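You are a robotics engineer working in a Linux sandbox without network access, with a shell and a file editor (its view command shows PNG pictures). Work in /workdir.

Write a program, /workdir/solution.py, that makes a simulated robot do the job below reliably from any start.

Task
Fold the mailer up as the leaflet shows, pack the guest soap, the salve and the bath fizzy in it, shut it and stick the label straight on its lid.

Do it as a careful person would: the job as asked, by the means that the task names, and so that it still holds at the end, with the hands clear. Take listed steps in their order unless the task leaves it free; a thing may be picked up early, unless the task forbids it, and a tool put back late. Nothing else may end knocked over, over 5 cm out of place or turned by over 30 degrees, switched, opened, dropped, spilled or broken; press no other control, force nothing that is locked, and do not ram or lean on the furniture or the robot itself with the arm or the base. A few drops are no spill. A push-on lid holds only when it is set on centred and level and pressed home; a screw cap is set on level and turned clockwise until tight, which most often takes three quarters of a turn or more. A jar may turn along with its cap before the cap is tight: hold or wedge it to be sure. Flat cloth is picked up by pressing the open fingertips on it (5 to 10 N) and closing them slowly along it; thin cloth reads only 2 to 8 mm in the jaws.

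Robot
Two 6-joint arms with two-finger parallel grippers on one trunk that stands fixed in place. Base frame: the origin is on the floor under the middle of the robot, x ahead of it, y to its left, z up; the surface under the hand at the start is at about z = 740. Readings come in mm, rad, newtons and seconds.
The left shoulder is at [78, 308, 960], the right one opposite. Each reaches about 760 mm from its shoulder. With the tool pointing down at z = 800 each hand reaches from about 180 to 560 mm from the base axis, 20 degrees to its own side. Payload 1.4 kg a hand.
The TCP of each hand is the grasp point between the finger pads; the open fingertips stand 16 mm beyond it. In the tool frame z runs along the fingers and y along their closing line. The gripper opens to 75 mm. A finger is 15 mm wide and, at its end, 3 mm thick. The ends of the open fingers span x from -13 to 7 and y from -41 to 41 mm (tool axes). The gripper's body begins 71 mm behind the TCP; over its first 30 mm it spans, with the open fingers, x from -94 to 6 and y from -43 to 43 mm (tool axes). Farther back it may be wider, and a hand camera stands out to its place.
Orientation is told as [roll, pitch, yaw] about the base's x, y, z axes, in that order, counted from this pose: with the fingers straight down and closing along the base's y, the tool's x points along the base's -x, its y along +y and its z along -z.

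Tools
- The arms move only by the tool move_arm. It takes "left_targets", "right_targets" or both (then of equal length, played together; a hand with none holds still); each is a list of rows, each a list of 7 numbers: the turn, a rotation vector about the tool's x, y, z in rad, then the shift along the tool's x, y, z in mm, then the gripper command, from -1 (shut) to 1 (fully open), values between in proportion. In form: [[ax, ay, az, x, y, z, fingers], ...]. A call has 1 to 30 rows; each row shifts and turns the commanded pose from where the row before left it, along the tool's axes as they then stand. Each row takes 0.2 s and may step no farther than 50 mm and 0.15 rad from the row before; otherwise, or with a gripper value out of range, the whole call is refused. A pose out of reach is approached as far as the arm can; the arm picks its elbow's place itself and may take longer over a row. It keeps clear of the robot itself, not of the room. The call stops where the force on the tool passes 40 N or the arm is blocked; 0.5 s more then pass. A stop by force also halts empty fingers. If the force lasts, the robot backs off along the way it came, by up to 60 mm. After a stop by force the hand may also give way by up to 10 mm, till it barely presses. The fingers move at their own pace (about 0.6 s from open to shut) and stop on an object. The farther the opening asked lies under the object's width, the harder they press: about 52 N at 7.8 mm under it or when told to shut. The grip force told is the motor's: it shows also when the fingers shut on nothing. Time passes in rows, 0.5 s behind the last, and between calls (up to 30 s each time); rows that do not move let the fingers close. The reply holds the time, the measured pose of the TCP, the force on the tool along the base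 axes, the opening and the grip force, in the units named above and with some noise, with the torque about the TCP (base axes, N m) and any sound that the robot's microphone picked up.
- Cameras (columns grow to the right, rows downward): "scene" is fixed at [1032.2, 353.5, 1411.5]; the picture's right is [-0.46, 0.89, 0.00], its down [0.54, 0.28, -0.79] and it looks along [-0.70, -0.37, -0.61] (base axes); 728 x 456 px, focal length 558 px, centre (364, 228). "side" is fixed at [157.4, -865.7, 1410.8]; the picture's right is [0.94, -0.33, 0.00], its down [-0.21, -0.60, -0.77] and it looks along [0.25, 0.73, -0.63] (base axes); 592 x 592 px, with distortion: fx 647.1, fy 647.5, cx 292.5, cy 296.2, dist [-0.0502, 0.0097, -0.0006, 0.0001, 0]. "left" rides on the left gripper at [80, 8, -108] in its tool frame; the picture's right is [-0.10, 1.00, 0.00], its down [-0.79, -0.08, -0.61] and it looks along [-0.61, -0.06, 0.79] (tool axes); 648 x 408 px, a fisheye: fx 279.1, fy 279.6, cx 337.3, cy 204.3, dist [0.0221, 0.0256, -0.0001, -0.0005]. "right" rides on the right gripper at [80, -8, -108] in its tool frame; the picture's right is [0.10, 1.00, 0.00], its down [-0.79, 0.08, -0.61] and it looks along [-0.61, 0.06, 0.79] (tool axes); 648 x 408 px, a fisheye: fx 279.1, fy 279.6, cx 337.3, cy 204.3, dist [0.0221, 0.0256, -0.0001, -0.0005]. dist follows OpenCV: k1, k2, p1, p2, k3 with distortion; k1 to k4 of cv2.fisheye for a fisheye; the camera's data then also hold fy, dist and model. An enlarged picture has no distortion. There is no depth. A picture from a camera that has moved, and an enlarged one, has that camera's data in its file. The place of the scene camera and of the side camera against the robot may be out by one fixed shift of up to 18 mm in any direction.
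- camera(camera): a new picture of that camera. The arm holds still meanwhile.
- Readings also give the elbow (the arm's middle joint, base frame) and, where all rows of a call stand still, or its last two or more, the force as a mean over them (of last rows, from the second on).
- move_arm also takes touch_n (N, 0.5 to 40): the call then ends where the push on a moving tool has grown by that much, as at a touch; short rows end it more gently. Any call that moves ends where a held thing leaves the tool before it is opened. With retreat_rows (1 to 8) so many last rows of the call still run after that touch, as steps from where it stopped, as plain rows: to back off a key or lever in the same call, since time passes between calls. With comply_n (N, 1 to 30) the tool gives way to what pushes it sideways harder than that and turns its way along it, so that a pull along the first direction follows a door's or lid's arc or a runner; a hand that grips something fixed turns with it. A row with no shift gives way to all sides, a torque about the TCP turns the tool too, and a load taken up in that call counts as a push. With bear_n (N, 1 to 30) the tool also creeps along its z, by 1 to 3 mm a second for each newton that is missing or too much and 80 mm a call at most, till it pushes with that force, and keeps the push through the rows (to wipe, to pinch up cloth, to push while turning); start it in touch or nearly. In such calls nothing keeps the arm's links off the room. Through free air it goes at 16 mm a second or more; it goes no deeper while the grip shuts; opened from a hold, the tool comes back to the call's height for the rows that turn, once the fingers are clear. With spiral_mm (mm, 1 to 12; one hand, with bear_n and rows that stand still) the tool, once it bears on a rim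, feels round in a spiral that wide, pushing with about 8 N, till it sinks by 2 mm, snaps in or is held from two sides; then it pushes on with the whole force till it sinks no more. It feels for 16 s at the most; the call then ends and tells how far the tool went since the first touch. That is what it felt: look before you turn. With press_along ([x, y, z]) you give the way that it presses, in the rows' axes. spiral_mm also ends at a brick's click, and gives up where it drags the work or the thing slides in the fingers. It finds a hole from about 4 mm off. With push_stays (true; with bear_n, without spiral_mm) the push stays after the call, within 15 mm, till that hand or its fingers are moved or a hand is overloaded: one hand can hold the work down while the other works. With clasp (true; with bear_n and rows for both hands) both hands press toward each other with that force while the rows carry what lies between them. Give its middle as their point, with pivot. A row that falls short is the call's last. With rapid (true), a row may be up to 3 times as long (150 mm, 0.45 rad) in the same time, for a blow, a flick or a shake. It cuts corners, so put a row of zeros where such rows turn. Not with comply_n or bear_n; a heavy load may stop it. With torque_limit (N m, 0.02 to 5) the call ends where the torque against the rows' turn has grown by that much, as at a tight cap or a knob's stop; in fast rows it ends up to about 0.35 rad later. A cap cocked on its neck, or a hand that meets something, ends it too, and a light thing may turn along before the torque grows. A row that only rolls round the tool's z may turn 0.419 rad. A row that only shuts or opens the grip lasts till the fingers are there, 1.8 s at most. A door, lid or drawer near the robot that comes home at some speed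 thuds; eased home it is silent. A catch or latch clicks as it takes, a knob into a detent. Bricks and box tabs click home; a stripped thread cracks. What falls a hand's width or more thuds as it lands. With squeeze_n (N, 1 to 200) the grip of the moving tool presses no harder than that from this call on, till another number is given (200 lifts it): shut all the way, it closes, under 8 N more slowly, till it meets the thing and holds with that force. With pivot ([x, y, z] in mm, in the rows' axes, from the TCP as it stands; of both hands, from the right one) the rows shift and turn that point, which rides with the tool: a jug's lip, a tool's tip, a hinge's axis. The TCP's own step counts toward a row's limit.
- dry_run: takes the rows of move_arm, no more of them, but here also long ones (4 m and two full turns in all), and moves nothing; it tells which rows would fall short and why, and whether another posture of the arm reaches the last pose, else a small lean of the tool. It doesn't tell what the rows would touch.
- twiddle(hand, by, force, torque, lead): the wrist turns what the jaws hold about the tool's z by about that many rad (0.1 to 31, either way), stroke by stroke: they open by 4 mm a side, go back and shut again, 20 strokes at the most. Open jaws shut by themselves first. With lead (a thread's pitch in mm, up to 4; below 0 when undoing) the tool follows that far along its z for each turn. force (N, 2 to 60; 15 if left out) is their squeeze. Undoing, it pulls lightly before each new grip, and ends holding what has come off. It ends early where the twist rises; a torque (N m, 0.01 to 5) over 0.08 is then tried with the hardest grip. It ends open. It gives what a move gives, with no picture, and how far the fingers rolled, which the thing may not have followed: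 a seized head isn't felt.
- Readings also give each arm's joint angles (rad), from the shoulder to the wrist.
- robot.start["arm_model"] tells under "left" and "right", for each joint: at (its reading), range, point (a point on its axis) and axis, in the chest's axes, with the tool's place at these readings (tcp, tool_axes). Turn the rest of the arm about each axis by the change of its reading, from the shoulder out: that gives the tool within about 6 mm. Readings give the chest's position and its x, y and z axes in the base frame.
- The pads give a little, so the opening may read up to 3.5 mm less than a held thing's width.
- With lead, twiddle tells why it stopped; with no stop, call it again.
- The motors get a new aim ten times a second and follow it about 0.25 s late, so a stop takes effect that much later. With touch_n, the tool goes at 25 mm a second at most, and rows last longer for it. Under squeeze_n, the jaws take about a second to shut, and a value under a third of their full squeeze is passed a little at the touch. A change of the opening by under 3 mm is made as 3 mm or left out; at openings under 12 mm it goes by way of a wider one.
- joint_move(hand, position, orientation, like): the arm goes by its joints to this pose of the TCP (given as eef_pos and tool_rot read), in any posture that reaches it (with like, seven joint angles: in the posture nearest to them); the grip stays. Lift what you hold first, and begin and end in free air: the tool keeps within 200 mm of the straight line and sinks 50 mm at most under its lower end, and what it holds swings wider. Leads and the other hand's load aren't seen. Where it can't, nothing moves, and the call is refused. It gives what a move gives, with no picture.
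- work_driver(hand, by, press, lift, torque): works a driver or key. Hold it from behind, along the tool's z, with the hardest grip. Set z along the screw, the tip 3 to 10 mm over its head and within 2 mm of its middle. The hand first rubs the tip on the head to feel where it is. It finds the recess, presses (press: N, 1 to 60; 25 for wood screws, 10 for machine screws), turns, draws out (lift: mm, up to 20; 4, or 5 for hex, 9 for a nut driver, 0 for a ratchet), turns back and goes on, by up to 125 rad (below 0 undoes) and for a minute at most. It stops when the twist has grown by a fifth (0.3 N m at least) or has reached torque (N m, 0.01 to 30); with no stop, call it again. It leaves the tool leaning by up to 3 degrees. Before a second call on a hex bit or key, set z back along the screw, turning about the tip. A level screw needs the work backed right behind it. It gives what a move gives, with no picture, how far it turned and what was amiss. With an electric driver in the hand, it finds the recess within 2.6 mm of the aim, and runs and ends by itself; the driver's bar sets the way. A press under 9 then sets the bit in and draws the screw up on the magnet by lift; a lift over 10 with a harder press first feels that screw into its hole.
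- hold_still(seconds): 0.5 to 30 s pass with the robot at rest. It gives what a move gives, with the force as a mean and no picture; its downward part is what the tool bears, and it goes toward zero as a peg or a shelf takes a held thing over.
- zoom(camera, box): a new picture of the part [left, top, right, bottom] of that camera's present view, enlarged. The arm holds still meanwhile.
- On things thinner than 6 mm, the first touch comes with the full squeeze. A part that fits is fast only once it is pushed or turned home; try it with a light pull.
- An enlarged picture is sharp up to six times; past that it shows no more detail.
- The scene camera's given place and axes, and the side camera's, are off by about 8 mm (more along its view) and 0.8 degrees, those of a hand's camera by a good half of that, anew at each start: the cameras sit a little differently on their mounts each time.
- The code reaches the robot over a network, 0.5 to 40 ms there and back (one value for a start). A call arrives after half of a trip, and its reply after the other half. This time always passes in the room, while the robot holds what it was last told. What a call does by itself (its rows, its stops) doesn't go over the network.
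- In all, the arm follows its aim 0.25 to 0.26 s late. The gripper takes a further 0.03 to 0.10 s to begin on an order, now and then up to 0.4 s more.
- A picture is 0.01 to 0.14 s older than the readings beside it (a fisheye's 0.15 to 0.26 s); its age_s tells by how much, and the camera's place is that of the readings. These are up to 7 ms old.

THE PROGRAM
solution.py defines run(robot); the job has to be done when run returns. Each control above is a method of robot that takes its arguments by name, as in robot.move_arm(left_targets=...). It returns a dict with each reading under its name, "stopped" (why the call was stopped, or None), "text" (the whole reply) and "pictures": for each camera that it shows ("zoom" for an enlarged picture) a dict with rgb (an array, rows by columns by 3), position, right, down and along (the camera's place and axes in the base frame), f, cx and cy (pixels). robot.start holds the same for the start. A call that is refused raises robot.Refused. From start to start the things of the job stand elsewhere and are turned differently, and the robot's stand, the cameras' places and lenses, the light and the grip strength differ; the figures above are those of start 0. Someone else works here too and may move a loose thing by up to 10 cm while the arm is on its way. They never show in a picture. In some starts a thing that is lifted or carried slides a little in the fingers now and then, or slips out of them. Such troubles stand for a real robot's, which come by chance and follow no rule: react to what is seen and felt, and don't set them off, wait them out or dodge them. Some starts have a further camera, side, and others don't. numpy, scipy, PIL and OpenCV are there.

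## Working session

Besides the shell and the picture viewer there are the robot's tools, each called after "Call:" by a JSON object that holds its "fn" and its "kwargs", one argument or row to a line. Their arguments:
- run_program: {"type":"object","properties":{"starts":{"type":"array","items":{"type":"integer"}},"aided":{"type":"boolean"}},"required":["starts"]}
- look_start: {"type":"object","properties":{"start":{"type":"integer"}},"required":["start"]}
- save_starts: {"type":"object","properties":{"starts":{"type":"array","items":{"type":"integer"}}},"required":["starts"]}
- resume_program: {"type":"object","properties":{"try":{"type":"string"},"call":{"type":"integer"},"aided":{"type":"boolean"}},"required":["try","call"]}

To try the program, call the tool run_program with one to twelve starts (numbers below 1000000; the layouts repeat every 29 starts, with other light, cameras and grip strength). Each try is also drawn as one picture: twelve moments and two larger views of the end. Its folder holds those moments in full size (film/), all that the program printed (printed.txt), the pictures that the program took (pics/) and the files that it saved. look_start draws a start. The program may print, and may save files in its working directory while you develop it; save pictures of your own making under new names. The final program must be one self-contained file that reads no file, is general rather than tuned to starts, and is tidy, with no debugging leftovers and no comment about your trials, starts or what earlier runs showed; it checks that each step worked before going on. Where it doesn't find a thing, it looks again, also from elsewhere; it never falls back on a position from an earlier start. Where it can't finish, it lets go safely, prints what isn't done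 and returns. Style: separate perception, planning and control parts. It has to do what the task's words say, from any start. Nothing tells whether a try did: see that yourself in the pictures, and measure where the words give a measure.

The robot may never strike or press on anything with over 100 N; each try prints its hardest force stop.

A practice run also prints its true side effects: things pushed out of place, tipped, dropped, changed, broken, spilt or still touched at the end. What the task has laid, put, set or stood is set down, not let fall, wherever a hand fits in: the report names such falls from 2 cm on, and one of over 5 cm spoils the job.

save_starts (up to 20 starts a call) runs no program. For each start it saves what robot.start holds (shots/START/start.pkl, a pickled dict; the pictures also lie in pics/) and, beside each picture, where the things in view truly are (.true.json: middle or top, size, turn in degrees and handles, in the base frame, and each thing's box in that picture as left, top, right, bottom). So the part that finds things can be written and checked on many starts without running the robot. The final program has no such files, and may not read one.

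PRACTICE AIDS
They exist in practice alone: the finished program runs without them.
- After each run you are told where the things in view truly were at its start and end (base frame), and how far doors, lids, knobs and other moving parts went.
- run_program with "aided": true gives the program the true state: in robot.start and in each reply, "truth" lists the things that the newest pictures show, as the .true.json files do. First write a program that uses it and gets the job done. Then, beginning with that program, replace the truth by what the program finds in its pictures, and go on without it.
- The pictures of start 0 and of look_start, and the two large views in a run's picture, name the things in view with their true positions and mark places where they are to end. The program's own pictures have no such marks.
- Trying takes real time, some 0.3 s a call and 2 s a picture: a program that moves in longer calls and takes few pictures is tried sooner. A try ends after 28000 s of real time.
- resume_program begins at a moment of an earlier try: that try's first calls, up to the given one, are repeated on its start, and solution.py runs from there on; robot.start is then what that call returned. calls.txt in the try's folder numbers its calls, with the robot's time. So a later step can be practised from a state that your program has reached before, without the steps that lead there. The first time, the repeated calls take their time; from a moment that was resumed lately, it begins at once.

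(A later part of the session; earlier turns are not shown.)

View /workdir/runs/112_start26/p01_fail.png

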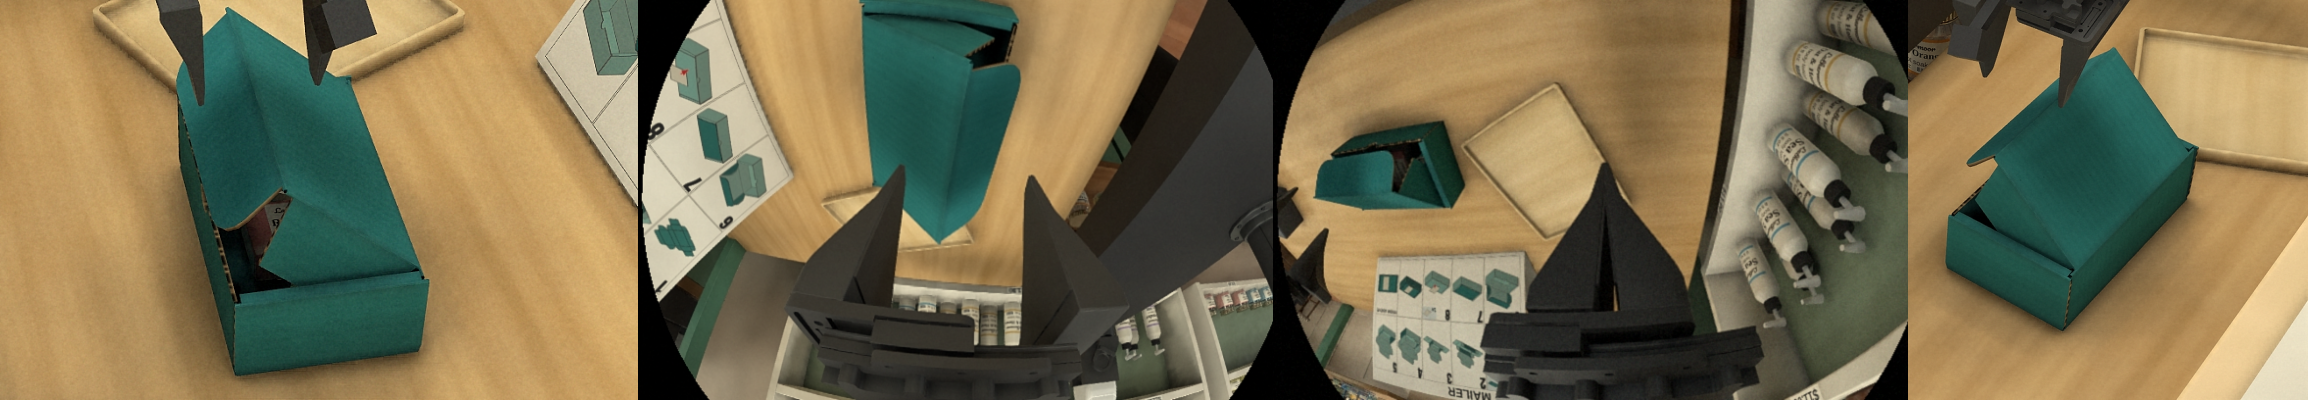

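```bash
cd /workdir && for d in runs/112_start* runs/110_start* runs/109_start*; do grep -a -A2 "observe shut_lid" $d/log.txt | sed -n '1p;2p' | sed 's/.*moved//; s/ t[0-9]* shut_lid//; s/ *[0-9.]*s$//' | tr '\n' ' ' | sed "s#^#${d:5} #" | cut -c1-170; echo; done | grep -a lid; grep -a "^57[3-6]" runs/112_start26/calls.txt | cut -c1-300; cat src/10_mailer.py | sed -n 1,74p
```

```text
112_start126  2,6,4 lid=41(40) pitch=-3(2)    !![719] stopped in row 5 (right hand): the held thing left the tool; the commanded pose is now the measured one 
112_start20  2,2,1 lid=41(39) pitch=-1(1) #535 R(33,-50,55) F(-3,3,14) g64.0 | tuck=88 lid=91 | off -2,-5,-4 z0 tilt0 
112_start21  1,2,1 lid=38(39) pitch=-1(1) #663 R(35,-48,54) F(2,-3,17) g63.6 | tuck=89 lid=91 | off -1,-4,-1 z0 tilt0 
112_start22  1,2,2 lid=40(40) pitch=-2(1) #545 R(34,-50,55) F(-2,2,17) g63.8 | lid=91 tuck=89 | off 0,-5,-3 z0 tilt0 
112_start23  1,3,2 lid=38(38) pitch=-3(2) #541 R(34,-49,54) F(2,-2,16) g64.0 | lid=91 tuck=89 | off -1,-4,-2 z0 tilt0 
112_start24  0,1,1 lid=44(40) pitch=-1(2) #547 R(32,-53,55) F(2,-3,16) g64.2 | tuck=88 lid=91 | off -2,-5,-3 z0 tilt0 
112_start26  1,-0,0 lid=38(39) pitch=-2(1) #574 R(37,-40,57) F(1,-3,24) g66.5 | lid=82 tuck=104 | off -3,-12,-5 z0 tilt0 
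112_start27  1,2,1 lid=39(39) pitch=-2(1) #562 R(33,-50,57) F(-2,4,13) g64.3 | tuck=88 lid=91 | off -1,-3,-3 z0 tilt0 
573 853.0 s zoom
574 858.1 s move_arm
575 861.6 s hold_still
576 863.5 s move_arm
# ======================================================================================
# The mailer: its panels as they lie in the flat blank
# ======================================================================================

CARD, DOUBLE_WALL = 3.0, 9.8
GOODS = {"guest soap": (35, 24, 24), "salve": (24, 24, 22), "bath fizzy": (24, 24, 22)}  # half sides, height
GOOD_WIDTH, LABEL_HEIGHT, TRAY_FLOOR = 47.0, 75.0, 5.0


class Panel:
    """A stiff piece of the blank; it rises about a crease through `hinge` on its parent."""

    def __init__(self, parent, hinge, outward, outline):
        self.parent = parent
        self.hinge = np.array([*hinge, CARD / 2])
        self.axis = np.cross([*outward, 0], [0, 0, 1.0])
        self.outline = np.array(outline, float)

    def samples(self, step=16):
        """Points that are spread evenly over the panel."""
        low, high = self.outline.min(0), self.outline.max(0)
        xs, ys = (np.linspace(a, b, 2 + int((b - a) / step)) for a, b in zip(low, high))
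        return [(x, y, CARD / 2) for x in xs for y in ys
                if cv2.pointPolygonTest(self.outline.astype(np.float32), (x, y), True) > -4]


def make_panels():
    def both_halves(half):
        return half + [(-x, y) for x, y in half[::-1] if abs(x) > 1e-6]

    panels = {
        "bottom": Panel(None, (0, 0), (0, 1), both_halves([(98, -56.5), (98, 56.5)])),
        "front": Panel("bottom", (0, -56.5), (0, -1),
                       both_halves(arc(0, -114.3, 11, 90, 0) + [(95, -114.3), (95, -56.5)])),
        "back": Panel("bottom", (0, 56.5), (0, 1), both_halves([(95, 56.5), (95, 114.3)])),
        "lid": Panel("back", (0, 114.3), (0, 1), both_halves([(87, 114.3), (87, 223)])),
        "tuck": Panel("lid", (0, 223), (0, 1), both_halves([(82, 223)] + arc(60, 252, 22, 0, 90))),
    }
    ear = [(95, 59.5), (142, 59.5), (147, 64.5), (147, 96), (122, 110), (95, 112)]
    wings = [
        ("front ear", "front", 95, [(x, -y) for x, y in ear[::-1]]),
        ("back ear", "back", 95, ear),
        ("outer", "bottom", 98, [(98, -56.5), (101, -57.7), (156, -57.7), (156, 57.7),
                                 (101, 57.7), (98, 56.5)]),
        ("top", "{} outer", 156, [(156, -54), (163, -54), (163, 54), (156, 54)]),
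        ("inner", "{} top", 163, [(163, -54), (218.5, -50.5), (218.5, 50.5), (163, 54)]),
        ("flap", "lid", 87, [(87, 116), (95, 117.5), (105, 123), (115, 132.5), (125, 145.5),
                             (135, 162), (135, 199), (87, 216)]),
    ]
    for hand, side in SIDE.items():
        for name, parent, crease, outline in wings:
            panels[f"{hand} {name}"] = Panel(parent.format(hand), (side * crease, 0), (side, 0),
                                             [(side * x, y) for x, y in outline[::side]])
    return panels


PANELS = make_panels()
SLOTS = [np.array([(89, 18), (93.5, 18), (93.5, 41), (89, 41)]) * (sx, sy)
         for sx in (-1, 1) for sy in (-1, 1)]


def panel_frames(angles):
    """Where each panel of the flat blank is carried by these angles of the creases and of the bottom (degrees)."""
    pitch, roll = angles.get("pitch", 0.0), angles.get("roll", 0.0)
    frames = {"bottom": turn_about((0, 56.5 * np.tanh(2 * pitch), 0), RIGHTWARD, -pitch)
              @ turn_about((98 * np.tanh(2 * roll), 0, 0), FORWARD, -roll)}
    for name, panel in PANELS.items():
        if panel.parent:
            frames[name] = frames[panel.parent] @ turn_about(panel.hinge, panel.axis,
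                                                             angles.get(name, 0.0))
    return frames
```

```bash
cd /workdir && grep -ah "R(.*g6[0-9].*lid=" runs/1[01]*_start*/log.txt | grep -a "shut\|close" | sed 's/.*R(/R(/; s/ z0 tilt0//' | cut -c1-90 | awk '{printf "%s%s", $0, (NR%2?"   ##   ":"\n")}' | tail -32; grep -n "def " exp/dev.py; sed -n 1,144p src/50_control.py
```

```text
R(33,-49,55) F(-0,-1,13) g63.6 | lid=91 tuck=89 | off -2,-4,-2   ##   R(35,-51,54) F(-0,1,9) g64.3 | tuck=88 lid=91 | off -2,-1,-1
R(33,-51,55) F(-2,5,10) g64.1 | tuck=88 lid=91 | off -2,-1,-0   ##   R(37,-50,55) F(-2,3,11) g64.5 | tuck=88 lid=91 | off -1,-4,-2
R(35,-46,54) F(-0,-1,21) g64.0 | lid=91 tuck=89 | off -1,-4,-3   ##   R(33,-49,55) F(-0,0,12) g63.6 | lid=91 tuck=88 | off -2,-6,-4
R(33,-48,55) F(-1,3,13) g64.0 | tuck=89 lid=91 | off -2,-2,-2   ##   R(34,-50,55) F(4,-2,13) g63.6 | tuck=89 lid=91 | off -2,-3,-1
R(34,-48,55) F(-1,4,12) g64.4 | tuck=89 lid=91 | off -1,-2,-2   ##   R(33,-49,55) F(1,-1,13) g64.2 | tuck=88 lid=91 | off -1,-3,-2
R(33,-52,56) F(-1,1,17) g63.6 | tuck=88 lid=91 | off -1,-1,-1   ##   R(36,-53,57) F(1,-0,9) g64.0 | tuck=88 lid=91 | off -4,-4,-2
R(34,-52,55) F(0,0,14) g63.6 | lid=91 tuck=88 | off 0,-6,-3   ##   R(34,-50,55) F(2,-1,14) g64.0 | tuck=88 lid=91 | off -3,-2,-2
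R(32,-50,55) F(3,-1,9) g64.2 | tuck=88 lid=91 | off -2,-2,-2   ##   R(34,-49,55) F(2,-2,16) g64.1 | lid=91 tuck=89 | off -3,-5,-1
R(33,-48,55) F(0,1,12) g63.6 | tuck=89 lid=91 | off -1,-3,-2   ##   R(33,-46,55) F(-1,1,17) g64.5 | lid=91 tuck=89 | off -2,0,-1
R(34,-50,54) F(-1,1,9) g64.0 | tuck=88 lid=91 | off -1,-4,-2   ##   R(33,-47,55) F(-3,3,13) g63.8 | lid=91 tuck=89 | off -2,-5,-3
R(34,-50,55) F(2,-2,11) g63.8 | tuck=88 lid=91 | off -2,-3,-1   ##   R(33,-46,55) F(0,-0,14) g64.3 | lid=91 tuck=89 | off -1,-2,-2
R(37,-47,54) F(2,-3,20) g63.9 | lid=91 tuck=89 | off -0,-4,-3   ##   R(32,-51,55) F(3,-2,13) g63.9 | tuck=88 lid=91 | off -3,-4,-3
R(34,-49,55) F(0,1,17) g64.1 | lid=91 tuck=89 | off -0,-8,-3   ##   R(33,-49,55) F(3,-2,14) g64.3 | tuck=89 lid=91 | off -1,-3,-1
R(36,-52,54) F(-0,1,20) g64.0 | lid=91 tuck=88 | off 2,-5,-4   ##   R(33,-52,54) F(1,1,16) g63.7 | tuck=88 lid=91 | off 0,-3,-3
R(34,-49,55) F(3,-1,12) g63.6 | lid=91 tuck=89 | off -1,-4,-2   ##   R(32,-48,56) F(-2,3,15) g64.1 | tuck=89 lid=91 | off -3,-2,-1
R(33,-48,55) F(-1,2,11) g63.9 | tuck=89 lid=91 | off -1,1,-1   ##   R(35,-49,55) F(2,-2,18) g64.5 | tuck=88 lid=91 | off -2,-3,-2
R(32,-48,55) F(2,-2,13) g64.3 | lid=91 tuck=89 | off -3,-5,-2   ##   R(36,-51,55) F(0,-0,17) g63.7 | tuck=88 lid=91 | off -0,-7,-2
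R(34,-52,55) F(1,1,14) g64.3 | tuck=88 lid=91 | off -2,-5,-3   ##   R(31,-48,54) F(1,-3,14) g64.3 | tuck=88 lid=91 | off -0,-1,-1
R(34,-50,54) F(-1,3,15) g64.2 | tuck=88 lid=91 | off -1,-3,-3   ##   R(33,-48,54) F(2,-2,9) g64.3 | tuck=88 lid=91 | off -1,-1,-2
R(32,-50,55) F(1,-2,18) g64.1 | lid=91 tuck=88 | off -3,-4,-3   ##   R(32,-45,55) F(-0,3,14) g64.0 | lid=91 tuck=89 | off -2,-4,-2
R(32,-52,56) F(2,-2,16) g64.4 | tuck=88 lid=91 | off -2,-4,-2   ##   R(33,-50,55) F(1,0,16) g64.0 | lid=91 tuck=88 | off -2,-6,-2
R(32,-49,55) F(-2,4,12) g64.0 | tuck=89 lid=91 | off 1,0,-2   ##   R(34,-51,54) F(-0,3,15) g64.6 | tuck=88 lid=91 | off -3,-5,-3
R(34,-48,55) F(-1,2,16) g64.2 | tuck=89 lid=91 | off 0,-3,-1   ##   R(34,-53,56) F(1,-2,16) g63.9 | lid=91 tuck=88 | off -1,-7,-4
R(33,-48,56) F(-1,4,12) g64.3 | lid=91 tuck=88 | off -2,-3,-1   ##   R(35,-45,54) F(2,-1,17) g64.0 | lid=91 tuck=89 | off -3,-2,-1
R(35,-51,56) F(3,-3,10) g63.6 | lid=91 tuck=88 | off -3,-5,-3   ##   R(34,-49,55) F(3,-4,14) g64.6 | tuck=89 lid=91 | off -0,-1,-2
R(32,-49,55) F(-2,1,17) g64.0 | tuck=89 lid=91 | off -2,-2,-3   ##   R(36,-52,55) F(1,-2,16) g63.7 | lid=91 tuck=89 | off -1,-8,-3
R(38,-44,54) F(1,-2,16) g64.0 | lid=91 tuck=90 | off -2,0,-1   ##   R(34,-50,54) F(-1,2,12) g64.1 | tuck=88 lid=91 rf=89 | off -1,-3,-1
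R(33,-50,55) F(-3,3,14) g64.0 | tuck=88 lid=91 | off -2,-5,-4   ##   R(35,-48,54) F(2,-3,17) g63.6 | tuck=89 lid=91 | off -1,-4,-1
R(34,-50,55) F(-2,2,17) g63.8 | lid=91 tuck=89 | off 0,-5,-3   ##   R(34,-49,54) F(2,-2,16) g64.0 | lid=91 tuck=89 | off -1,-4,-2
R(32,-53,55) F(2,-3,16) g64.2 | tuck=88 lid=91 | off -2,-5,-3   ##   R(37,-40,57) F(1,-3,24) g66.5 | lid=82 tuck=104 | off -3,-12,-5
R(32,-53,165) F(-1,-0,-3) g63.8 | tuck=87 lid=48 | off -3,-15,-5   ##   R(33,-50,57) F(-2,4,13) g64.3 | tuck=88 lid=91 | off -1,-3,-3
6:def tname(n):
9:def abbr(n): return ''.join(w[0] for w in n.split()) if ' ' in n else n
10:def say(*a):
12:def fmt(v,d=0): return ','.join(f'{x:.{d}f}' for x in v)
14:    def __init__(s,robot,n=0): s._r=robot; s.n=n; s.start=robot.start; s.Refused=robot.Refused; s.truth=robot.start.get('truth',[])
15:    def __getattr__(s,k):
17:        def g(**kw):
27:def tangles(job): return {tname(t['name']):t['now'] for t in job.rig.robot.truth if 'now' in t}
28:def tbox(job):
31:def where():
37:def status(job,tag,hands=HANDS):
43:def peek(job,tag,at=(0,20,60),rad=190,cams=None):
50:    def persistent_id(s,o): return o.__name__ if isinstance(o,type) and globals().get(o.__name__) is o else None
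52:    def persistent_load(s,n): return globals()[n]
53:def checkpoint(job,name):
59:def begin(robot):
65:def est(job,h):
70:def look(rig,c,points=None):
78:def go_both(job,strokes,speed=50,**o):
82:def wait(rig,seconds=0.5):
86:def true_state(job,views):
93:            def err(a):
98:def mailer_views(job,*a): SEEN[0]=_views(job,*a); return SEEN[0]
100:def observe(job,hand=None,*names):
108:def spy(name,show):
110:    def g(*a,**k):
117:def held_off(job,hand,d): r=_held(job,hand,d); say('    held_off',round(r,1)); return r
120:def fit_thing(views,name,guess,*a):
125:def steps(job,until=None):
127:    def wrap(s):
128:        def f(job):
147:def close(job,tag,cam,at,rad=15):
150:def feel_floor(job,*a): r=_feel(job,*a); say('    floor',round(r,1)); return r
154:def route(room,hand,start,goal,opening,obstacles,care=1):
# ======================================================================================
# Control
# ======================================================================================

def read_tip(reply, hand):
    """A hand's fingertip pose as its motors tell it."""
    roll, pitch, yaw = reply[f"{hand}_tool_rot"]
    axes = (rotation((0, 0, yaw)) @ rotation((0, pitch, 0)) @ rotation((roll, 0, 0))
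            @ np.diag([-1.0, 1.0, -1.0]))
    return pose(reply[f"{hand}_eef_pos"], axes) @ pose(TIP_FROM_TCP)


class Rig:
    """Moves the hands to true poses and takes pictures whose cameras stand at true poses."""

    ROW_SECONDS, ROWS_PER_CALL = 0.2, 30

    def __init__(self, robot):
        self.robot = robot
        self.readings = {k: v for k, v in robot.start.items() if k != "pictures"}
        self.lenses = {name: View(picture) for name, picture in robot.start["pictures"].items()}
        self.fixed = {name: np.eye(4) for name in self.lenses if name not in HANDS}
        self.gains = {name: white_balance(view) for name, view in self.lenses.items()}
        self.clicked = False
        self.unsure = set()
        self.command = {hand: self.read(hand) for hand in HANDS}
        self.opening = {hand: FULL_GAP for hand in HANDS}
        self.models = {hand: ArmModel(hand, inverse(self.read(hand)) @ self.lenses[hand].pose)
                       for hand in HANDS}

    def read(self, hand):
        return read_tip(self.readings, hand)

    def tip(self, hand):
        return self.models[hand].true_pose(self.read(hand))

    def aim(self, hand):
        return self.models[hand].true_pose(self.command[hand])

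    def gap(self, hand):
        return self.readings[f"{hand}_finger_gap"]

    def force(self, hand):
        return np.array(self.readings[f"{hand}_contact_force"])

    def note(self, reply):
        self.readings.update({k: v for k, v in reply.items() if k != "pictures"})
        self.clicked |= bool(re.search("^heard.*click", reply["text"], re.MULTILINE))
        return reply["stopped"]

    def camera_pose(self, camera):
        if camera in HANDS:
            return self.models[camera].camera_on(self.tip(camera))
        return self.fixed[camera] @ self.lenses[camera].pose

    def look(self, camera, points=None):
        """A new picture; with points, an enlarged one that just holds them."""
        lens = self.lenses[camera]
        told = self.read(camera) @ self.models[camera].mount if camera in HANDS else lens.pose
        true = self.camera_pose(camera)
        if points is None:
            view = View(self.robot.camera(camera=camera)["pictures"][camera])
        else:
            pixels = lens.pixels(apply(lens.pose @ inverse(true), points))
            low = np.clip(pixels.min(0), 0, lens.size - 24)
            high = np.clip(pixels.max(0), low + 24, lens.size)
            box = [int(v) for v in (*low, *high)]
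            view = View(self.robot.zoom(camera=camera, box=box)["pictures"]["zoom"])
        view.pose = true @ inverse(told) @ view.pose
        view.rgb = (view.rgb * self.gains[camera]).astype(np.float32)
        return view

    def wait(self, seconds=0.5):
        self.note(self.robot.hold_still(seconds=seconds))

    def aim_anew(self, hand):
        """Rows are relative, and a stop leaves it unknown to what; so the aim is then given outright."""
        axes = self.command[hand][:3, :3] @ np.diag([-1.0, 1.0, -1.0])
        angles = np.r_[np.arctan2(axes[2, 1], axes[2, 2]), -np.arcsin(axes[2, 0]), np.arctan2(axes[1, 0], axes[0, 0])]
        with contextlib.suppress(self.robot.Refused):
            if not self.note(self.robot.joint_move(hand=hand, position=apply(self.command[hand], -TIP_FROM_TCP).tolist(),
                                                   orientation=angles.tolist(), like=self.readings[f"{hand}_joint angles"])):
                self.unsure.remove(hand)

    def move(self, paths, speed=150.0, **options):
        """Play a list of (true pose, opening) for one hand or both."""
        aims = subdivide({hand: [(self.aim(hand), self.opening[hand])] + path for hand, path in paths.items()},
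                         speed * self.ROW_SECONDS, 0.13)
        aims = {hand: [(within_reach(hand, self.models[hand].read_pose(tip)), opening) for tip, opening in rows]
                for hand, rows in aims.items()}
        for _ in range(10):
            aims = subdivide({hand: [(self.command[hand], self.opening[hand])] + rows for hand, rows in aims.items()},
                             46, 0.145)
            done = self.play({hand: rows[:self.ROWS_PER_CALL] for hand, rows in aims.items()}, **options)
            aims = {hand: rows[done:] for hand, rows in aims.items()}
            if not any(aims.values()):
                return
        raise Blocked("an arm can't get to its pose")

    def play(self, aims, **options):
        """One call of move_arm through these (read pose, opening) rows; returns how many it got through."""
        targets = {}
        for hand in sorted(self.unsure):
            self.aim_anew(hand)
        for hand, rows in aims.items():
            tcps = [tip @ pose(-TIP_FROM_TCP) for tip, _ in [(self.command[hand], None)] + rows]
            steps = [inverse(a) @ b for a, b in zip(tcps, tcps[1:])]
            targets[f"{hand}_targets"] = [
                [*rotation_vector(step[:3, :3]).tolist(), *step[:3, 3].tolist(),
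                 float(np.clip(2 * opening / FULL_GAP - 1, -1, 1))]
                for step, (_, opening) in zip(steps, rows)]
        try:
            stopped = self.note(self.robot.move_arm(**targets, **options))
        except self.robot.Refused as refusal:
            raise Blocked(f"a move was refused ({refusal})") from None
        cut_short = [int(row) for row in re.findall(r"\brow (\d+)", self.readings["text"])]
        done = max(cut_short, default=len(rows))
        for hand, rows in aims.items():
            self.command[hand], self.opening[hand] = rows[done - 1]
        for hand in HANDS:
            short = f"{hand} hand out of reach" in self.readings["text"]
            if short and separation(self.command[hand], self.read(hand))[0] > 20:
                stopped = stopped or "out of reach"
            if short or stopped and (hand in aims or f"{hand} hand" in stopped):
                self.unsure.add(hand)
                self.command[hand] = self.read(hand)
        if stopped and "left the tool" not in stopped:
            raise Blocked(f"an arm was held up ({stopped})")
        return done


def subdivide(paths, *longest):
    """Rows that lead along paths of (pose, opening) in step, none longer than these mm and rad."""
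    rows = {hand: [] for hand in paths}
    for index in range(1, max(map(len, paths.values()))):
        legs = {hand: (path + index * path[-1:])[index - 1:index + 1] for hand, path in paths.items()}
        spans = np.array([separation(start[0], end[0]) for start, end in legs.values()])
        count = max(1, int(np.ceil((spans / longest).max())))
        for hand, ((start, was), (end, opening)) in legs.items():
            rows[hand] += [(blend(start, end, share), was + share * (opening - was))
                           for share in np.arange(1, count + 1) / count]
    return rows
```

```bash
cd /workdir && sed -n 28,66p vw.py && cat src/46_goods.py && cat > tmp/v2.py <<'E'
from vw import *
import sys,glob
for d in sorted(sum((glob.glob(f'runs/{r}*') for r in sys.argv[1:]),[])):
    out={}
    with open(d+'/views.pkl','rb') as f:
        while True:
            try: x=pickle.load(f)
            except EOFError: break
            T={t['name']:t for t in x['truth']}
            m=[t for n,t in T.items() if 'mailer' in n and 'centre' in t and 'now' not in t]
            if m and x['tag'] in('shut_lid','press_lid_home','roll_tuck_in'):
                out[x['tag']]=out.get(x['tag'],{})|{n:T[n] for n in list(GOODS)+[m[0]['name']] if n in T}
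    for k,v in out.items():
        print(d[5:],k,[(n,t['centre'],t.get('turn',t.get('yaw'))) for n,t in v.items()])
E
./py tmp/v2.py 112_start26
```

```text
    for v in V.values(): v.rgb=v.rgb*white_balance(v)
    return V
def true_room(s):
    l=L[s]; r=Room(); G={n:on_table(*p[:2],y)@pose((0,0,5)) for n,(p,y) in l['goods'].items()}
    r.set_leaflet(l['leaflet']); r.blocks|={n:(G[n],0,GOODS[n]) for n in G}; r.furnish(l['label']@pose((0,0,75)),G); r.table_edge=apply(l['box'],mailer_points({}))[:,0].min()-10; r.goods=G; return r
SHORT={'front wall':'front','back wall':'back','lid':'lid'}
def tname(n):
    n=n.replace('mailer ','')
    return SHORT.get(n,n.replace('wall top','top').replace(' wall','').replace('lid wing','flap').replace('lid ','').replace('tuck flap','tuck'))
def abbr(n): return ''.join(w[0] for w in n.split()) if ' ' in n else n
def observations(d):
    """lazy list of observations: dict(n,hand,names,tag,raw views)"""
    out={}
    with open(d+'/views.pkl','rb') as f:
        while True:
            try: x=pickle.load(f)
            except EOFError: break
            if x['obs']: out.setdefault(x['obs'][0],[]).append(x)
    return out
def decode(xs):
    V={}
    for x in xs:
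        v=View.__new__(View); v.__dict__.update(x); v.rgb=(cv2.imdecode(x['rgb'],1)*x['gain']).astype(np.float32); V[x['cam']]=v
    return V
def true_state(V):
    v0=list(V.values())[0]
    T={t['name']:t for v in V.values() for t in v.truth}; m=T.get('mailer')
    P={tname(n):t for n,t in T.items() if 'now' in t}; A={n:t['now'] for n,t in P.items()}|{'pitch':m['tilt']}; B=on_table(*m['centre'][:2],m['yaw'])
    for w in('front','back'):
        ears=[n for n in P if n.endswith(w+' ear') or w=='back' and 'flap' in n]
        if w not in P and ears:
            def err(a):
                fr=panel_frames(v0.angles|A|{w:a}); return sum(np.linalg.norm(apply(B@fr[n],[*(PANELS[n].outline.min(0)+PANELS[n].outline.max(0))/2,1.5])-P[n]['centre'])**2 for n in ears)
            A[w]=float(min(np.arange(0,140),key=err))
    return v0.gauge@B,A
def wire(v,box,angles,col=(255,0,0),im=None):
    im=np.clip(v.rgb,0,255).astype(np.uint8).copy() if im is None else im; fr=panel_frames(angles)
    for n,p in PANELS.items(): cv2.polylines(im,[np.round(16*v.pixels(apply(box@fr[n],rim(p.outline,1.5)))).astype(np.int32)],True,col,1,cv2.LINE_AA,4)
    return im
BERTHS = ((0, (33, 33)), (54, (0, 20)), (-53, (16, 28)))   # x in the box, and the pitches that fit there
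FINGER_OUTLINE = np.array([(0, -6, 6, 2.5), (29, -34, 6, 7.5), (57, -61, 6, 19), (70, -94, 6, 24)])
FINGER_EDGES = np.array([(x, y, -up) for a, b in zip(FINGER_OUTLINE, FINGER_OUTLINE[1:])
                         for up, rear, front, thickness in np.linspace(a, b, 5) for x in (rear, front) for y in (0, thickness)])


def finger_edges(tip, opening):
    """Points along the edges of both fingers."""
    return apply(tip, np.vstack([(FINGER_EDGES + (0, opening / 2, 0)) * (1, side, 1) for side in (-1, 1)]))


def distance_from_good(points, name, frame):
    local = apply(inverse(frame), points)
    if name != "guest soap":
        local = np.c_[np.hypot(*local[:, :2].T), np.zeros(len(local)), local[:, 2]]
    return box_distance(local, 0, GOODS[name]).min()


def holding_good(foot, heading, pitch):
    """The fingertip pose for a good that stands at `foot`; the hand leans to its camera's side."""
    return grip(np.add(foot, (0, 0, 15)), heading, pitch * np.array([cosd(heading), sind(heading)])) @ pose((2, 0, 7))


def plan_pick(room, hand, name, goods, pitches, obstacles):
    """The fingertip pose of the best hold on a good, and the nearest pitch within `pitches`."""
    def option(heading, pitch):
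        tip, allowed = goods[name] @ holding_good((0, 0, 0), heading, pitch), np.clip(pitch, *pitches)
        space = min(12, room.margin(hand, tip) / 2, room.margin(hand, pose((0, 0, 70)) @ tip) / 2)
        if space > 0:
            space = min(space, room.space(hand, tip, obstacles, 70), room.from_rim(apply(tip, [(0, 40, 0), (0, -40, 0)])),
                        *(distance_from_good(finger_edges(tip, 70), *good) for good in goods.items() if good[0] != name))
        return min(space, 4 * space - 12) - abs(pitch - allowed) / 4 - abs(pitch) / 100, tip, allowed

    return max((option(heading, pitch) for heading in range(0, 360, 180 if name == "guest soap" else 15)
                for pitch in range(-10, 51, 5)), key=lambda choice: choice[0])[1:]


def reachable_pitches(room, hand, box, x, pitches):
    """That part of a berth's range of pitches which leaves the arm most room."""
    choices = np.linspace(*pitches, 7)
    space = np.array([min(20, *(room.margin(hand, box @ step.pose) for step in
                                for_hand(hand, [setting_down(x, pitch).but((0, 0, up)) for up in (0, 80)])))
                      for pitch in choices])
    return choices[space > space.max() - 2][[0, -1]]


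def setting_down(x, pitch, lid=0.0):
    """The soap goes in the middle and a tin at either side, tipped so that the wrist clears the lid."""
    if x == 0:
        return Waypoint((0, 0, 0), 0).but(pose=holding_good((0, 4, CARD), -90, pitch))
    tilt = np.interp(lid, (0, 12), (12, 19))
    foot = np.array([x, 8, CARD + GOOD_WIDTH / 2 * sind(tilt)])
    return Waypoint((0, 0, 0), 0).but(pose=turn_about(foot, RIGHTWARD, tilt) @ holding_good(foot, 0, pitch))


112_start26 roll_tuck_in [('guest soap', [392.0, -19.0, 755.0], 2.0), ('salve', [393.0, 36.0, 754.0], -43.0), ('bath fizzy', [395.0, -75.0, 754.0], 144.0), ('mailer', [389.0, -20.0, 741.0], -89.0)]
112_start26 shut_lid [('guest soap', [391.0, -19.0, 756.0], 2.0), ('salve', [391.0, 36.0, 755.0], -43.0), ('bath fizzy', [394.0, -75.0, 755.0], 145.0), ('mailer', [388.0, -20.0, 743.0], -89.0)]
112_start26 press_lid_home [('guest soap', [378.0, -19.0, 755.0], -4.0), ('salve', [387.0, 36.0, 754.0], -51.0), ('bath fizzy', [379.0, -76.0, 754.0], 141.0), ('mailer', [373.0, -18.0, 741.0], -93.0)]
```

```bash
cd /workdir && sed -n 10,84p exp/dev.py; sed -n 125,149p exp/dev.py; cat exp/all.py exp/f1.py exp/fault.py; cat build.py
```

```text
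def say(*a):
    with open('log.txt','a') as f: f.write(" ".join(str(x) for x in a).replace("np.float64","")+'\n')
def fmt(v,d=0): return ','.join(f'{x:.{d}f}' for x in v)
class Counter:
    def __init__(s,robot,n=0): s._r=robot; s.n=n; s.start=robot.start; s.Refused=robot.Refused; s.truth=robot.start.get('truth',[])
    def __getattr__(s,k):
        f=getattr(s._r,k)
        def g(**kw):
            if s.n>1700: raise RuntimeError('too many calls')
            try: r=f(**kw)
            except s.Refused as e: say('   !! refused',k,e); raise
            s.n+=1
            if 'truth' in r: s.truth=r['truth']
            extra=[l for l in r['text'].split('\n') if not l.startswith(('left_','right_','clock','chest','left joints','right joints','taken','stops so far','hardest press')) and 'times;' not in l]
            if extra and k in('move_arm','hold_still','joint_move'): say('   !![%d]'%s.n,' | '.join(extra)[:200])
            return r
        return g
def tangles(job): return {tname(t['name']):t['now'] for t in job.rig.robot.truth if 'now' in t}
def tbox(job):
    for t in job.rig.robot.truth:
        if t['name']=='mailer': return np.array([*t['centre'],t['yaw'],t['tilt']])
def where():
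    f=sys._getframe(2); out=[]
    while f and len(out)<2:
        if f.f_code.co_name in Job.__dict__ or f.f_code.co_name in('carry','pinned','let_go'): out.append(f.f_code.co_name)
        f=f.f_back
    return out[0] if out else ''
def status(job,tag,hands=HANDS):
    r=job.rig; b=tbox(job); G=job.__dict__.get('gauge'); A=tangles(job); old=job.__dict__.setdefault('told',{})
    ch={k:v for k,v in A.items() if abs(v-old.get(k,0))>1.5}; old.update(ch)
    say(f'#{r.robot.n} t{r.readings["clock"]:.0f} {tag}',*[f"{h[0].upper()}({fmt(apply(inverse(job.box),r.tip(h)[:3,3]))}) F({fmt(r.force(h)@job.box[:3,:3])}) g{r.gap(h)}" for h in hands],'|',' '.join(f'{abbr(k)}={v:.0f}' for k,v in ch.items()),
        '' if b is None or G is None else f'| off {fmt(place_of(inverse(job.box)@G@on_table(b[0],b[1],b[3])))} z{b[2]-741:.0f} tilt{b[4]:.0f}')
NP=[0]
def peek(job,tag,at=(0,20,60),rad=190,cams=None):
    ims=[]
    for c in cams or job.rig.fixed:
        v=_look(job.rig,c,None if c in HANDS else apply(job.box,np.array(at)+rad*np.r_[np.eye(3),-np.eye(3)]*[1,1,.6]))
        ims.append(cv2.resize(v.rgb,(int(v.size[0]*400/v.size[1]),400),interpolation=cv2.INTER_AREA))
    NP[0]+=1; cv2.imwrite(f'p{NP[0]:02d}_{tag}.png',np.clip(np.hstack(ims)[:,:,::-1],0,255).astype(np.uint8))
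class Pk(pickle.Pickler):
    def persistent_id(s,o): return o.__name__ if isinstance(o,type) and globals().get(o.__name__) is o else None
class Up(pickle.Unpickler):
    def persistent_load(s,n): return globals()[n]
def checkpoint(job,name):
    job.rig.wait(); r=job.rig; rb=r.robot; r.robot=None
    for v in r.lenses.values(): v.rgb=None; v.__dict__.pop('colours',None)
    f=io.BytesIO(); Pk(f).dump(job); r.robot=rb
    pickle.dump(dict(n=rb.n,blob=f.getvalue(),name=name),open(f'ck_{name}.pkl','wb')); say('=====',name,'call',rb.n)
JOB=[None]
def begin(robot):
    if not STATE: job,name=Job(Counter(robot)),'survey'
    else:
        st=pickle.loads(zlib.decompress(base64.b64decode(STATE))); name=st['name']
        job=Up(io.BytesIO(st['blob'])).load(); job.rig.robot=Counter(robot,st['n'])
    JOB[0]=job; job.next=name; return job
def est(job,h):
    rig=job.rig; q=joint_angles(h,rig.read(h)); t,P,D=arm_chain(q); tau=(joint_angles(h,rig.command[h])-q)*JOINT_STIFFNESS
    W=1/(np.radians([.2,.25,.2,.35,.25,.4])*JOINT_STIFFNESS)
    return ((np.linalg.lstsq(np.cross(D,t[:3,3]-P)/1000*W[:,None],tau*W,rcond=None)[0]*(1,SIDE[h],1))@job.box[:3,:3]).round()
_look=Rig.look; OBS=[0,None]
def look(rig,c,points=None):
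    v=_look(rig,c,points); job=JOB[0]; d=dict(v.__dict__); d['rgb']=None
    d.update(cam=c,tag=where(),obs=OBS[1],n=rig.robot.n,gain=rig.gains[c],truth=rig.robot.truth,tips={h:(rig.tip(h),rig.gap(h)) for h in HANDS},box=job.box,angles=dict(job.angles),gauge=job.__dict__.get('gauge'))
    d['rgb']=cv2.imencode('.jpg',np.clip(np.round(v.rgb/rig.gains[c]),0,255).astype(np.uint8),[cv2.IMWRITE_JPEG_QUALITY,96,cv2.IMWRITE_JPEG_SAMPLING_FACTOR,cv2.IMWRITE_JPEG_SAMPLING_FACTOR_444])[1]
    with open('views.pkl','ab') as f: pickle.dump(d,f)
    v.truth=rig.robot.truth; return v
Rig.look=look
_go=Worker.go_both
def go_both(job,strokes,speed=50,**o):
    r=_go(job,strokes,speed,**o); status(job,where(),list(strokes)); return r
Worker.go_both=go_both
_wait=Rig.wait
def wait(rig,seconds=0.5):
    _wait(rig,seconds)
    if seconds>2: status(JOB[0],'held')
def steps(job,until=None):
    skip=[job.next]
    def wrap(s):
        def f(job):
            n=s.__name__
            if skip and n!=skip[0]: return
            if skip: skip.pop()
            else: seen=job.__dict__.setdefault('seen',[]); seen.append(n); checkpoint(job,n) if seen.count(n)==1 else say('-----',n,'again')
            if n==until: raise Until
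            job.now=n
            try: s(job)
            except Failure as e: say('MISHAP',n,str(e)[:150]); status(job,'at'); peek(job,'fail',cams=list(job.rig.lenses)); raise
            finally: job.now=None
            if n=='survey' and tbox(job) is not None: b=tbox(job); job.gauge=job.box@inverse(on_table(b[0],b[1],b[3]))
        return f
    try:
        for part,(S,C,*k) in ({'survey':([Job.survey,Job.explore],[],1)}|PARTS).items():
            job.part=part; job.work_through([*map(wrap,S)],C,*k)
        checkpoint(job,'end'); say('FINISHED')
    except Until: say('FINISHED')
    except Failure as e: say('FAILED',part,e)
    except Exception: say('FAILED',part,traceback.format_exc())
def close(job,tag,cam,at,rad=15):
    v=_look(job.rig,cam,np.array(at)+rad*np.r_[np.eye(3),-np.eye(3)]); NP[0]+=1; cv2.imwrite(f'p{NP[0]:02d}_{tag}.png',np.clip(v.rgb[:,:,::-1],0,255).astype(np.uint8))
_feel=Job.feel_floor
def run(robot): steps(begin(robot))
def run(robot):
    job=begin(robot)
    if min(np.linalg.norm(tbox(job)[:2]-p) for p in ((268,-75),(287,-198),(417,-44)))<2:
        _rs=Job.raise_side; _gb=Worker.go_both
        def raise_side(job,h):
            _rs(job,h); Job.raise_side=_rs; raise Failure('INJECTED')
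        def go_both(job,*a,**k):
            _gb(job,*a,**k)
            if job.now=='shut_lid': Worker.go_both=_gb; raise Failure('INJECTED')
        Job.raise_side=raise_side; Worker.go_both=go_both
    steps(job)

_gb=Worker.go_both
def run(robot):
    rng=np.random.default_rng(int(abs(robot.start['left_eef_pos'][0]*10+robot.start['pictures']['scene']['rgb'][::7,::7].sum())))
    P=list(PARTS); K={P[1]:rng.integers(4,26),P[2]:rng.integers(1,34),P[3]:rng.integers(1,17),P[4]:rng.integers(1,7),P[5]:rng.integers(1,14),P[6]:rng.integers(1,4)}
    def go_both(job,*a,**k):
        _gb(job,*a,**k)
        if job.part in K and job.now:
            K[job.part]-=1
            if K[job.part]==0: raise Failure('INJECTED in '+where())
    Worker.go_both=go_both
    steps(begin(robot))
import sys, glob, base64, zlib, pickle
# build.py [experiment.py [checkpoint.pkl]]
src=''.join(open(f).read() for f in sorted(glob.glob('/workdir/src/*.py')))
open('/workdir/lib.py','w').write(src)
if len(sys.argv)>1:
    st=''
    if len(sys.argv)>2:
        raw=open(sys.argv[2],'rb').read(); st=base64.b64encode(zlib.compress(raw)).decode(); print('resume at call',pickle.loads(raw)['n'])
    src+=f'\nSTATE="{st}"\n'+open('/workdir/exp/dev.py').read()+open(sys.argv[1]).read()
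else: src=src.rstrip()+'\n'
compile(src,'solution.py','exec'); open('/workdir/solution.py','w').write(src)
```

```bash
cd /workdir && cat > tmp/v3.py <<'E'
from vw import *
def show(st):
    for a,b in zip(st,st[1:]):
        for sh in (0.5,1):
            p=blend(a.pose,b.pose,sh); o=a.opening+sh*(b.opening-a.opening)
            P=apply(p,[(x,s*o/2,0) for s in(-1,1) for x in (-6,6)]).reshape(2,2,3); P=P[np.argsort(P[:,0,1])]
            print(sh,'front Y,z',P[0][P[0][:,2].argmin()][1:].round(),'rear',P[1][P[1][:,2].argmin()][1:].round(),'F',b.force.round())
show(lower_lid()[2:])
E
./py tmp/v3.py; grep -a "observe\|trim" runs/112_start26/log.txt | grep -a right | tail -5 | cut -c1-140; grep -n "def pushing" -A14 src/20_arm.py src/40_plan.py
```

```text
0.5 front Y,z [-17.  83.] rear [  5. 108.] F [ 0.  0. -3.]
1 front Y,z [-26.  71.] rear [-4. 94.] F [ 0.  0. -3.]
0.5 front Y,z [-30.  62.] rear [-8. 85.] F [ 0.  0. -5.]
1 front Y,z [-34.  53.] rear [-12.  76.] F [ 0.  0. -5.]
0.5 front Y,z [-39.  56.] rear [-13.  76.] F [ 0.  0. -5.]
1 front Y,z [-43.  59.] rear [-14.  75.] F [ 0.  0. -5.]
0.5 front Y,z [-48.  62.] rear [-15.  75.] F [ 0.  0. -5.]
1 front Y,z [-53.  66.] rear [-16.  75.] F [ 0.  0. -5.]
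0.5 front Y,z [-62.  70.] rear [-17.  75.] F [ 0.  0. -5.]
1 front Y,z [-71.  74.] rear [-19.  74.] F [ 0.  0. -5.]
0.5 front Y,z [-79.  67.] rear [-21.  67.] F [ 0.  0. -6.]
1 front Y,z [-86.  60.] rear [-22.  60.] F [ 0.  0. -6.]
0.5 front Y,z [-86.  60.] rear [-22.  60.] F [  0.   0. -22.]
1 front Y,z [-86.  60.] rear [-22.  60.] F [  0.   0. -22.]
#492   observe fold_flap right 385,-19,-88 moved 1,0,0    0.7s
#500   observe fold_flap right 386,-20,-88 moved 1,1,0 rf=95(92)   0.7s
#507   observe pinch_flap right 386,-20,-88 moved -0,-0,0    0.7s
#524   observe fold_flap right 387,-19,-88 moved -0,0,0    0.6s
#562   observe roll_tuck_in right 387,-25,-89 moved 5,-0,-0    0.7s
src/20_arm.py:85:def pushing(hand, tip, force):
src/20_arm.py-86-    """The pose to aim at so that the soft joints make fingertips held at `tip` exert `force`."""
src/20_arm.py-87-    angles = joint_angles(hand, tip)
src/20_arm.py-88-    rest, points, directions = arm_chain(angles)
src/20_arm.py-89-    levers = np.cross(directions, rest[:3, 3] - points) / 1000
src/20_arm.py-90-    torques = levers @ (np.asarray(force) * (1, SIDE[hand], 1))
src/20_arm.py-91-    return tip @ as_right(hand, inverse(rest) @ arm_chain(angles + torques / JOINT_STIFFNESS)[0])
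src/20_arm.py-92-
src/20_arm.py-93-
src/20_arm.py-94-class ArmModel:
src/20_arm.py-95-    """Joint offsets, sag and play of one arm, and how its base and its camera really sit."""
src/20_arm.py-96-
src/20_arm.py-97-    SPREAD = np.r_[0.5, 1, 1, 4, 3, 3,                  # joint offsets, degrees
src/20_arm.py-98-                   0.01, 0.1, 0.15, 0.5, 0.3, 0.01,     # sag, degrees per N m
src/20_arm.py-99-                   0.01, 0.01, 0.01, 0.25, 0.25, 0.01,  # play, degrees
```

```bash
cd /workdir && ./lg.sh 112 28 pack | cut -c1-160 | head -14; cat > tmp/v4.py <<'E'
import sys; sys.argv=['',sys.argv[1]]
from v1 import *
print(place_of(job.box))
for name,(x,p) in zip(GOODS,BERTHS):
    P=reachable_pitches(room,'left',job.box,x,p)
    tip,pitch=plan_pick(room,'left',name,job.goods,P,job.obstacles('left'))
    print(name,P,pitch,why2(room,'left',tip),why2(room,'left',pose((0,0,70))@tip))
    if name=='guest soap':
        for h in (0,180):
            print(h,[(p,why2(room,'left',job.goods[name]@holding_good((0,0,0),h,p))) for p in range(-10,51,10)])
E
PYTHONPATH=tmp ./py tmp/v4.py runs/112_start28/ck_pack.pkl; cat py; ls runs/112_start28/pics | head -5
```

```text
===== pack call 323
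MISHAP pack an arm has no room for its work
#323 at L(-342,-94,223) F(0,0,0) g0.0 R(278,-65,217) F(0,0,-2) g0.0 | off -1,2,-1
#328 let_go L(-341,-68,299) F(0,-5,-5) g0.0 | off -1,2,-1
#329 let_go R(279,-46,291) F(-1,-4,-4) g0.0 | off -1,2,-1
#336   observe  None 371,-36,-93 moved -2,1,0 lid=2  
----- pack again
MISHAP pack an arm has no room for its work
#336 at L(-341,-100,223) F(1,3,2) g0.0 R(279,-65,219) F(0,5,2) g0.0 | off 0,1,-1
#341 let_go L(-343,-73,300) F(1,-4,-4) g0.0 | off 0,1,-1
#342 let_go R(278,-43,295) F(0,-4,-4) g0.0 | off 0,1,-1
#349   observe  None 371,-35,-93 moved 0,0,0 lid=2  
----- pack again
MISHAP pack an arm has no room for its work
#!/bin/bash
cd /workdir; cat src/*.py > lib.py; PYTHONPATH=$PYTHONPATH:/workdir:/workdir/tmp OMP_NUM_THREADS=1 python "$@"
000_left.json
000_left.png
000_right.json
000_right.png
000_scene.jsonTraceback (most recent call last):
  File "/workdir/tmp/v4.py", line 2, in <module>
    from v1 import *
  File "/workdir/tmp/v1.py", line 1, in <module>
    from vw import *
  File "/workdir/vw.py", line 2, in <module>
    from lib import *
  File "/workdir/lib.py", line 13, in <module>
    import cv2
ModuleNotFoundError: No module named 'cv2'
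```

```bash
cd /workdir && ./py tmp/v4.py runs/112_start28/ck_pack.pkl
```

```text
misread {'left': array([-1., -4.,  5.]), 'right': array([-2.,  2.,  4.])} edge 146.52588743610386
trunk [0. 0. 0.]; beyond [  0. 954.   0.]; leaflet [615. -90. -80.]; guest soap [545. 337. -66.]; salve [468. 345.   0.]; bath fizzy [445. 268.   0.]; tray [492. 319. -71.]; feeder [ 442. -452.  -93.]; label [ 442. -452.  -93.]; 
[369.8 -37.3 -92.6]
guest soap [33. 33.] 33.0 -28beyo0 -28beyo0
0 [(-10, '-24leaf11'), (0, '-28leaf11'), (10, '-34leaf11'), (20, '-43leaf11'), (30, '-52leaf11'), (40, '-53leaf11'), (50, '-42leaf11')]
180 [(-10, '-57leaf11'), (0, '-46leaf11'), (10, '-37leaf11'), (20, '-29leaf11'), (30, '-33beyo0'), (40, '-41beyo0'), (50, '-45beyo0')]
salve [ 0. 20.] 10.0 25leaf5 49leaf5
bath fizzy [16. 28.] 20.0 28J6- 28J6-
```

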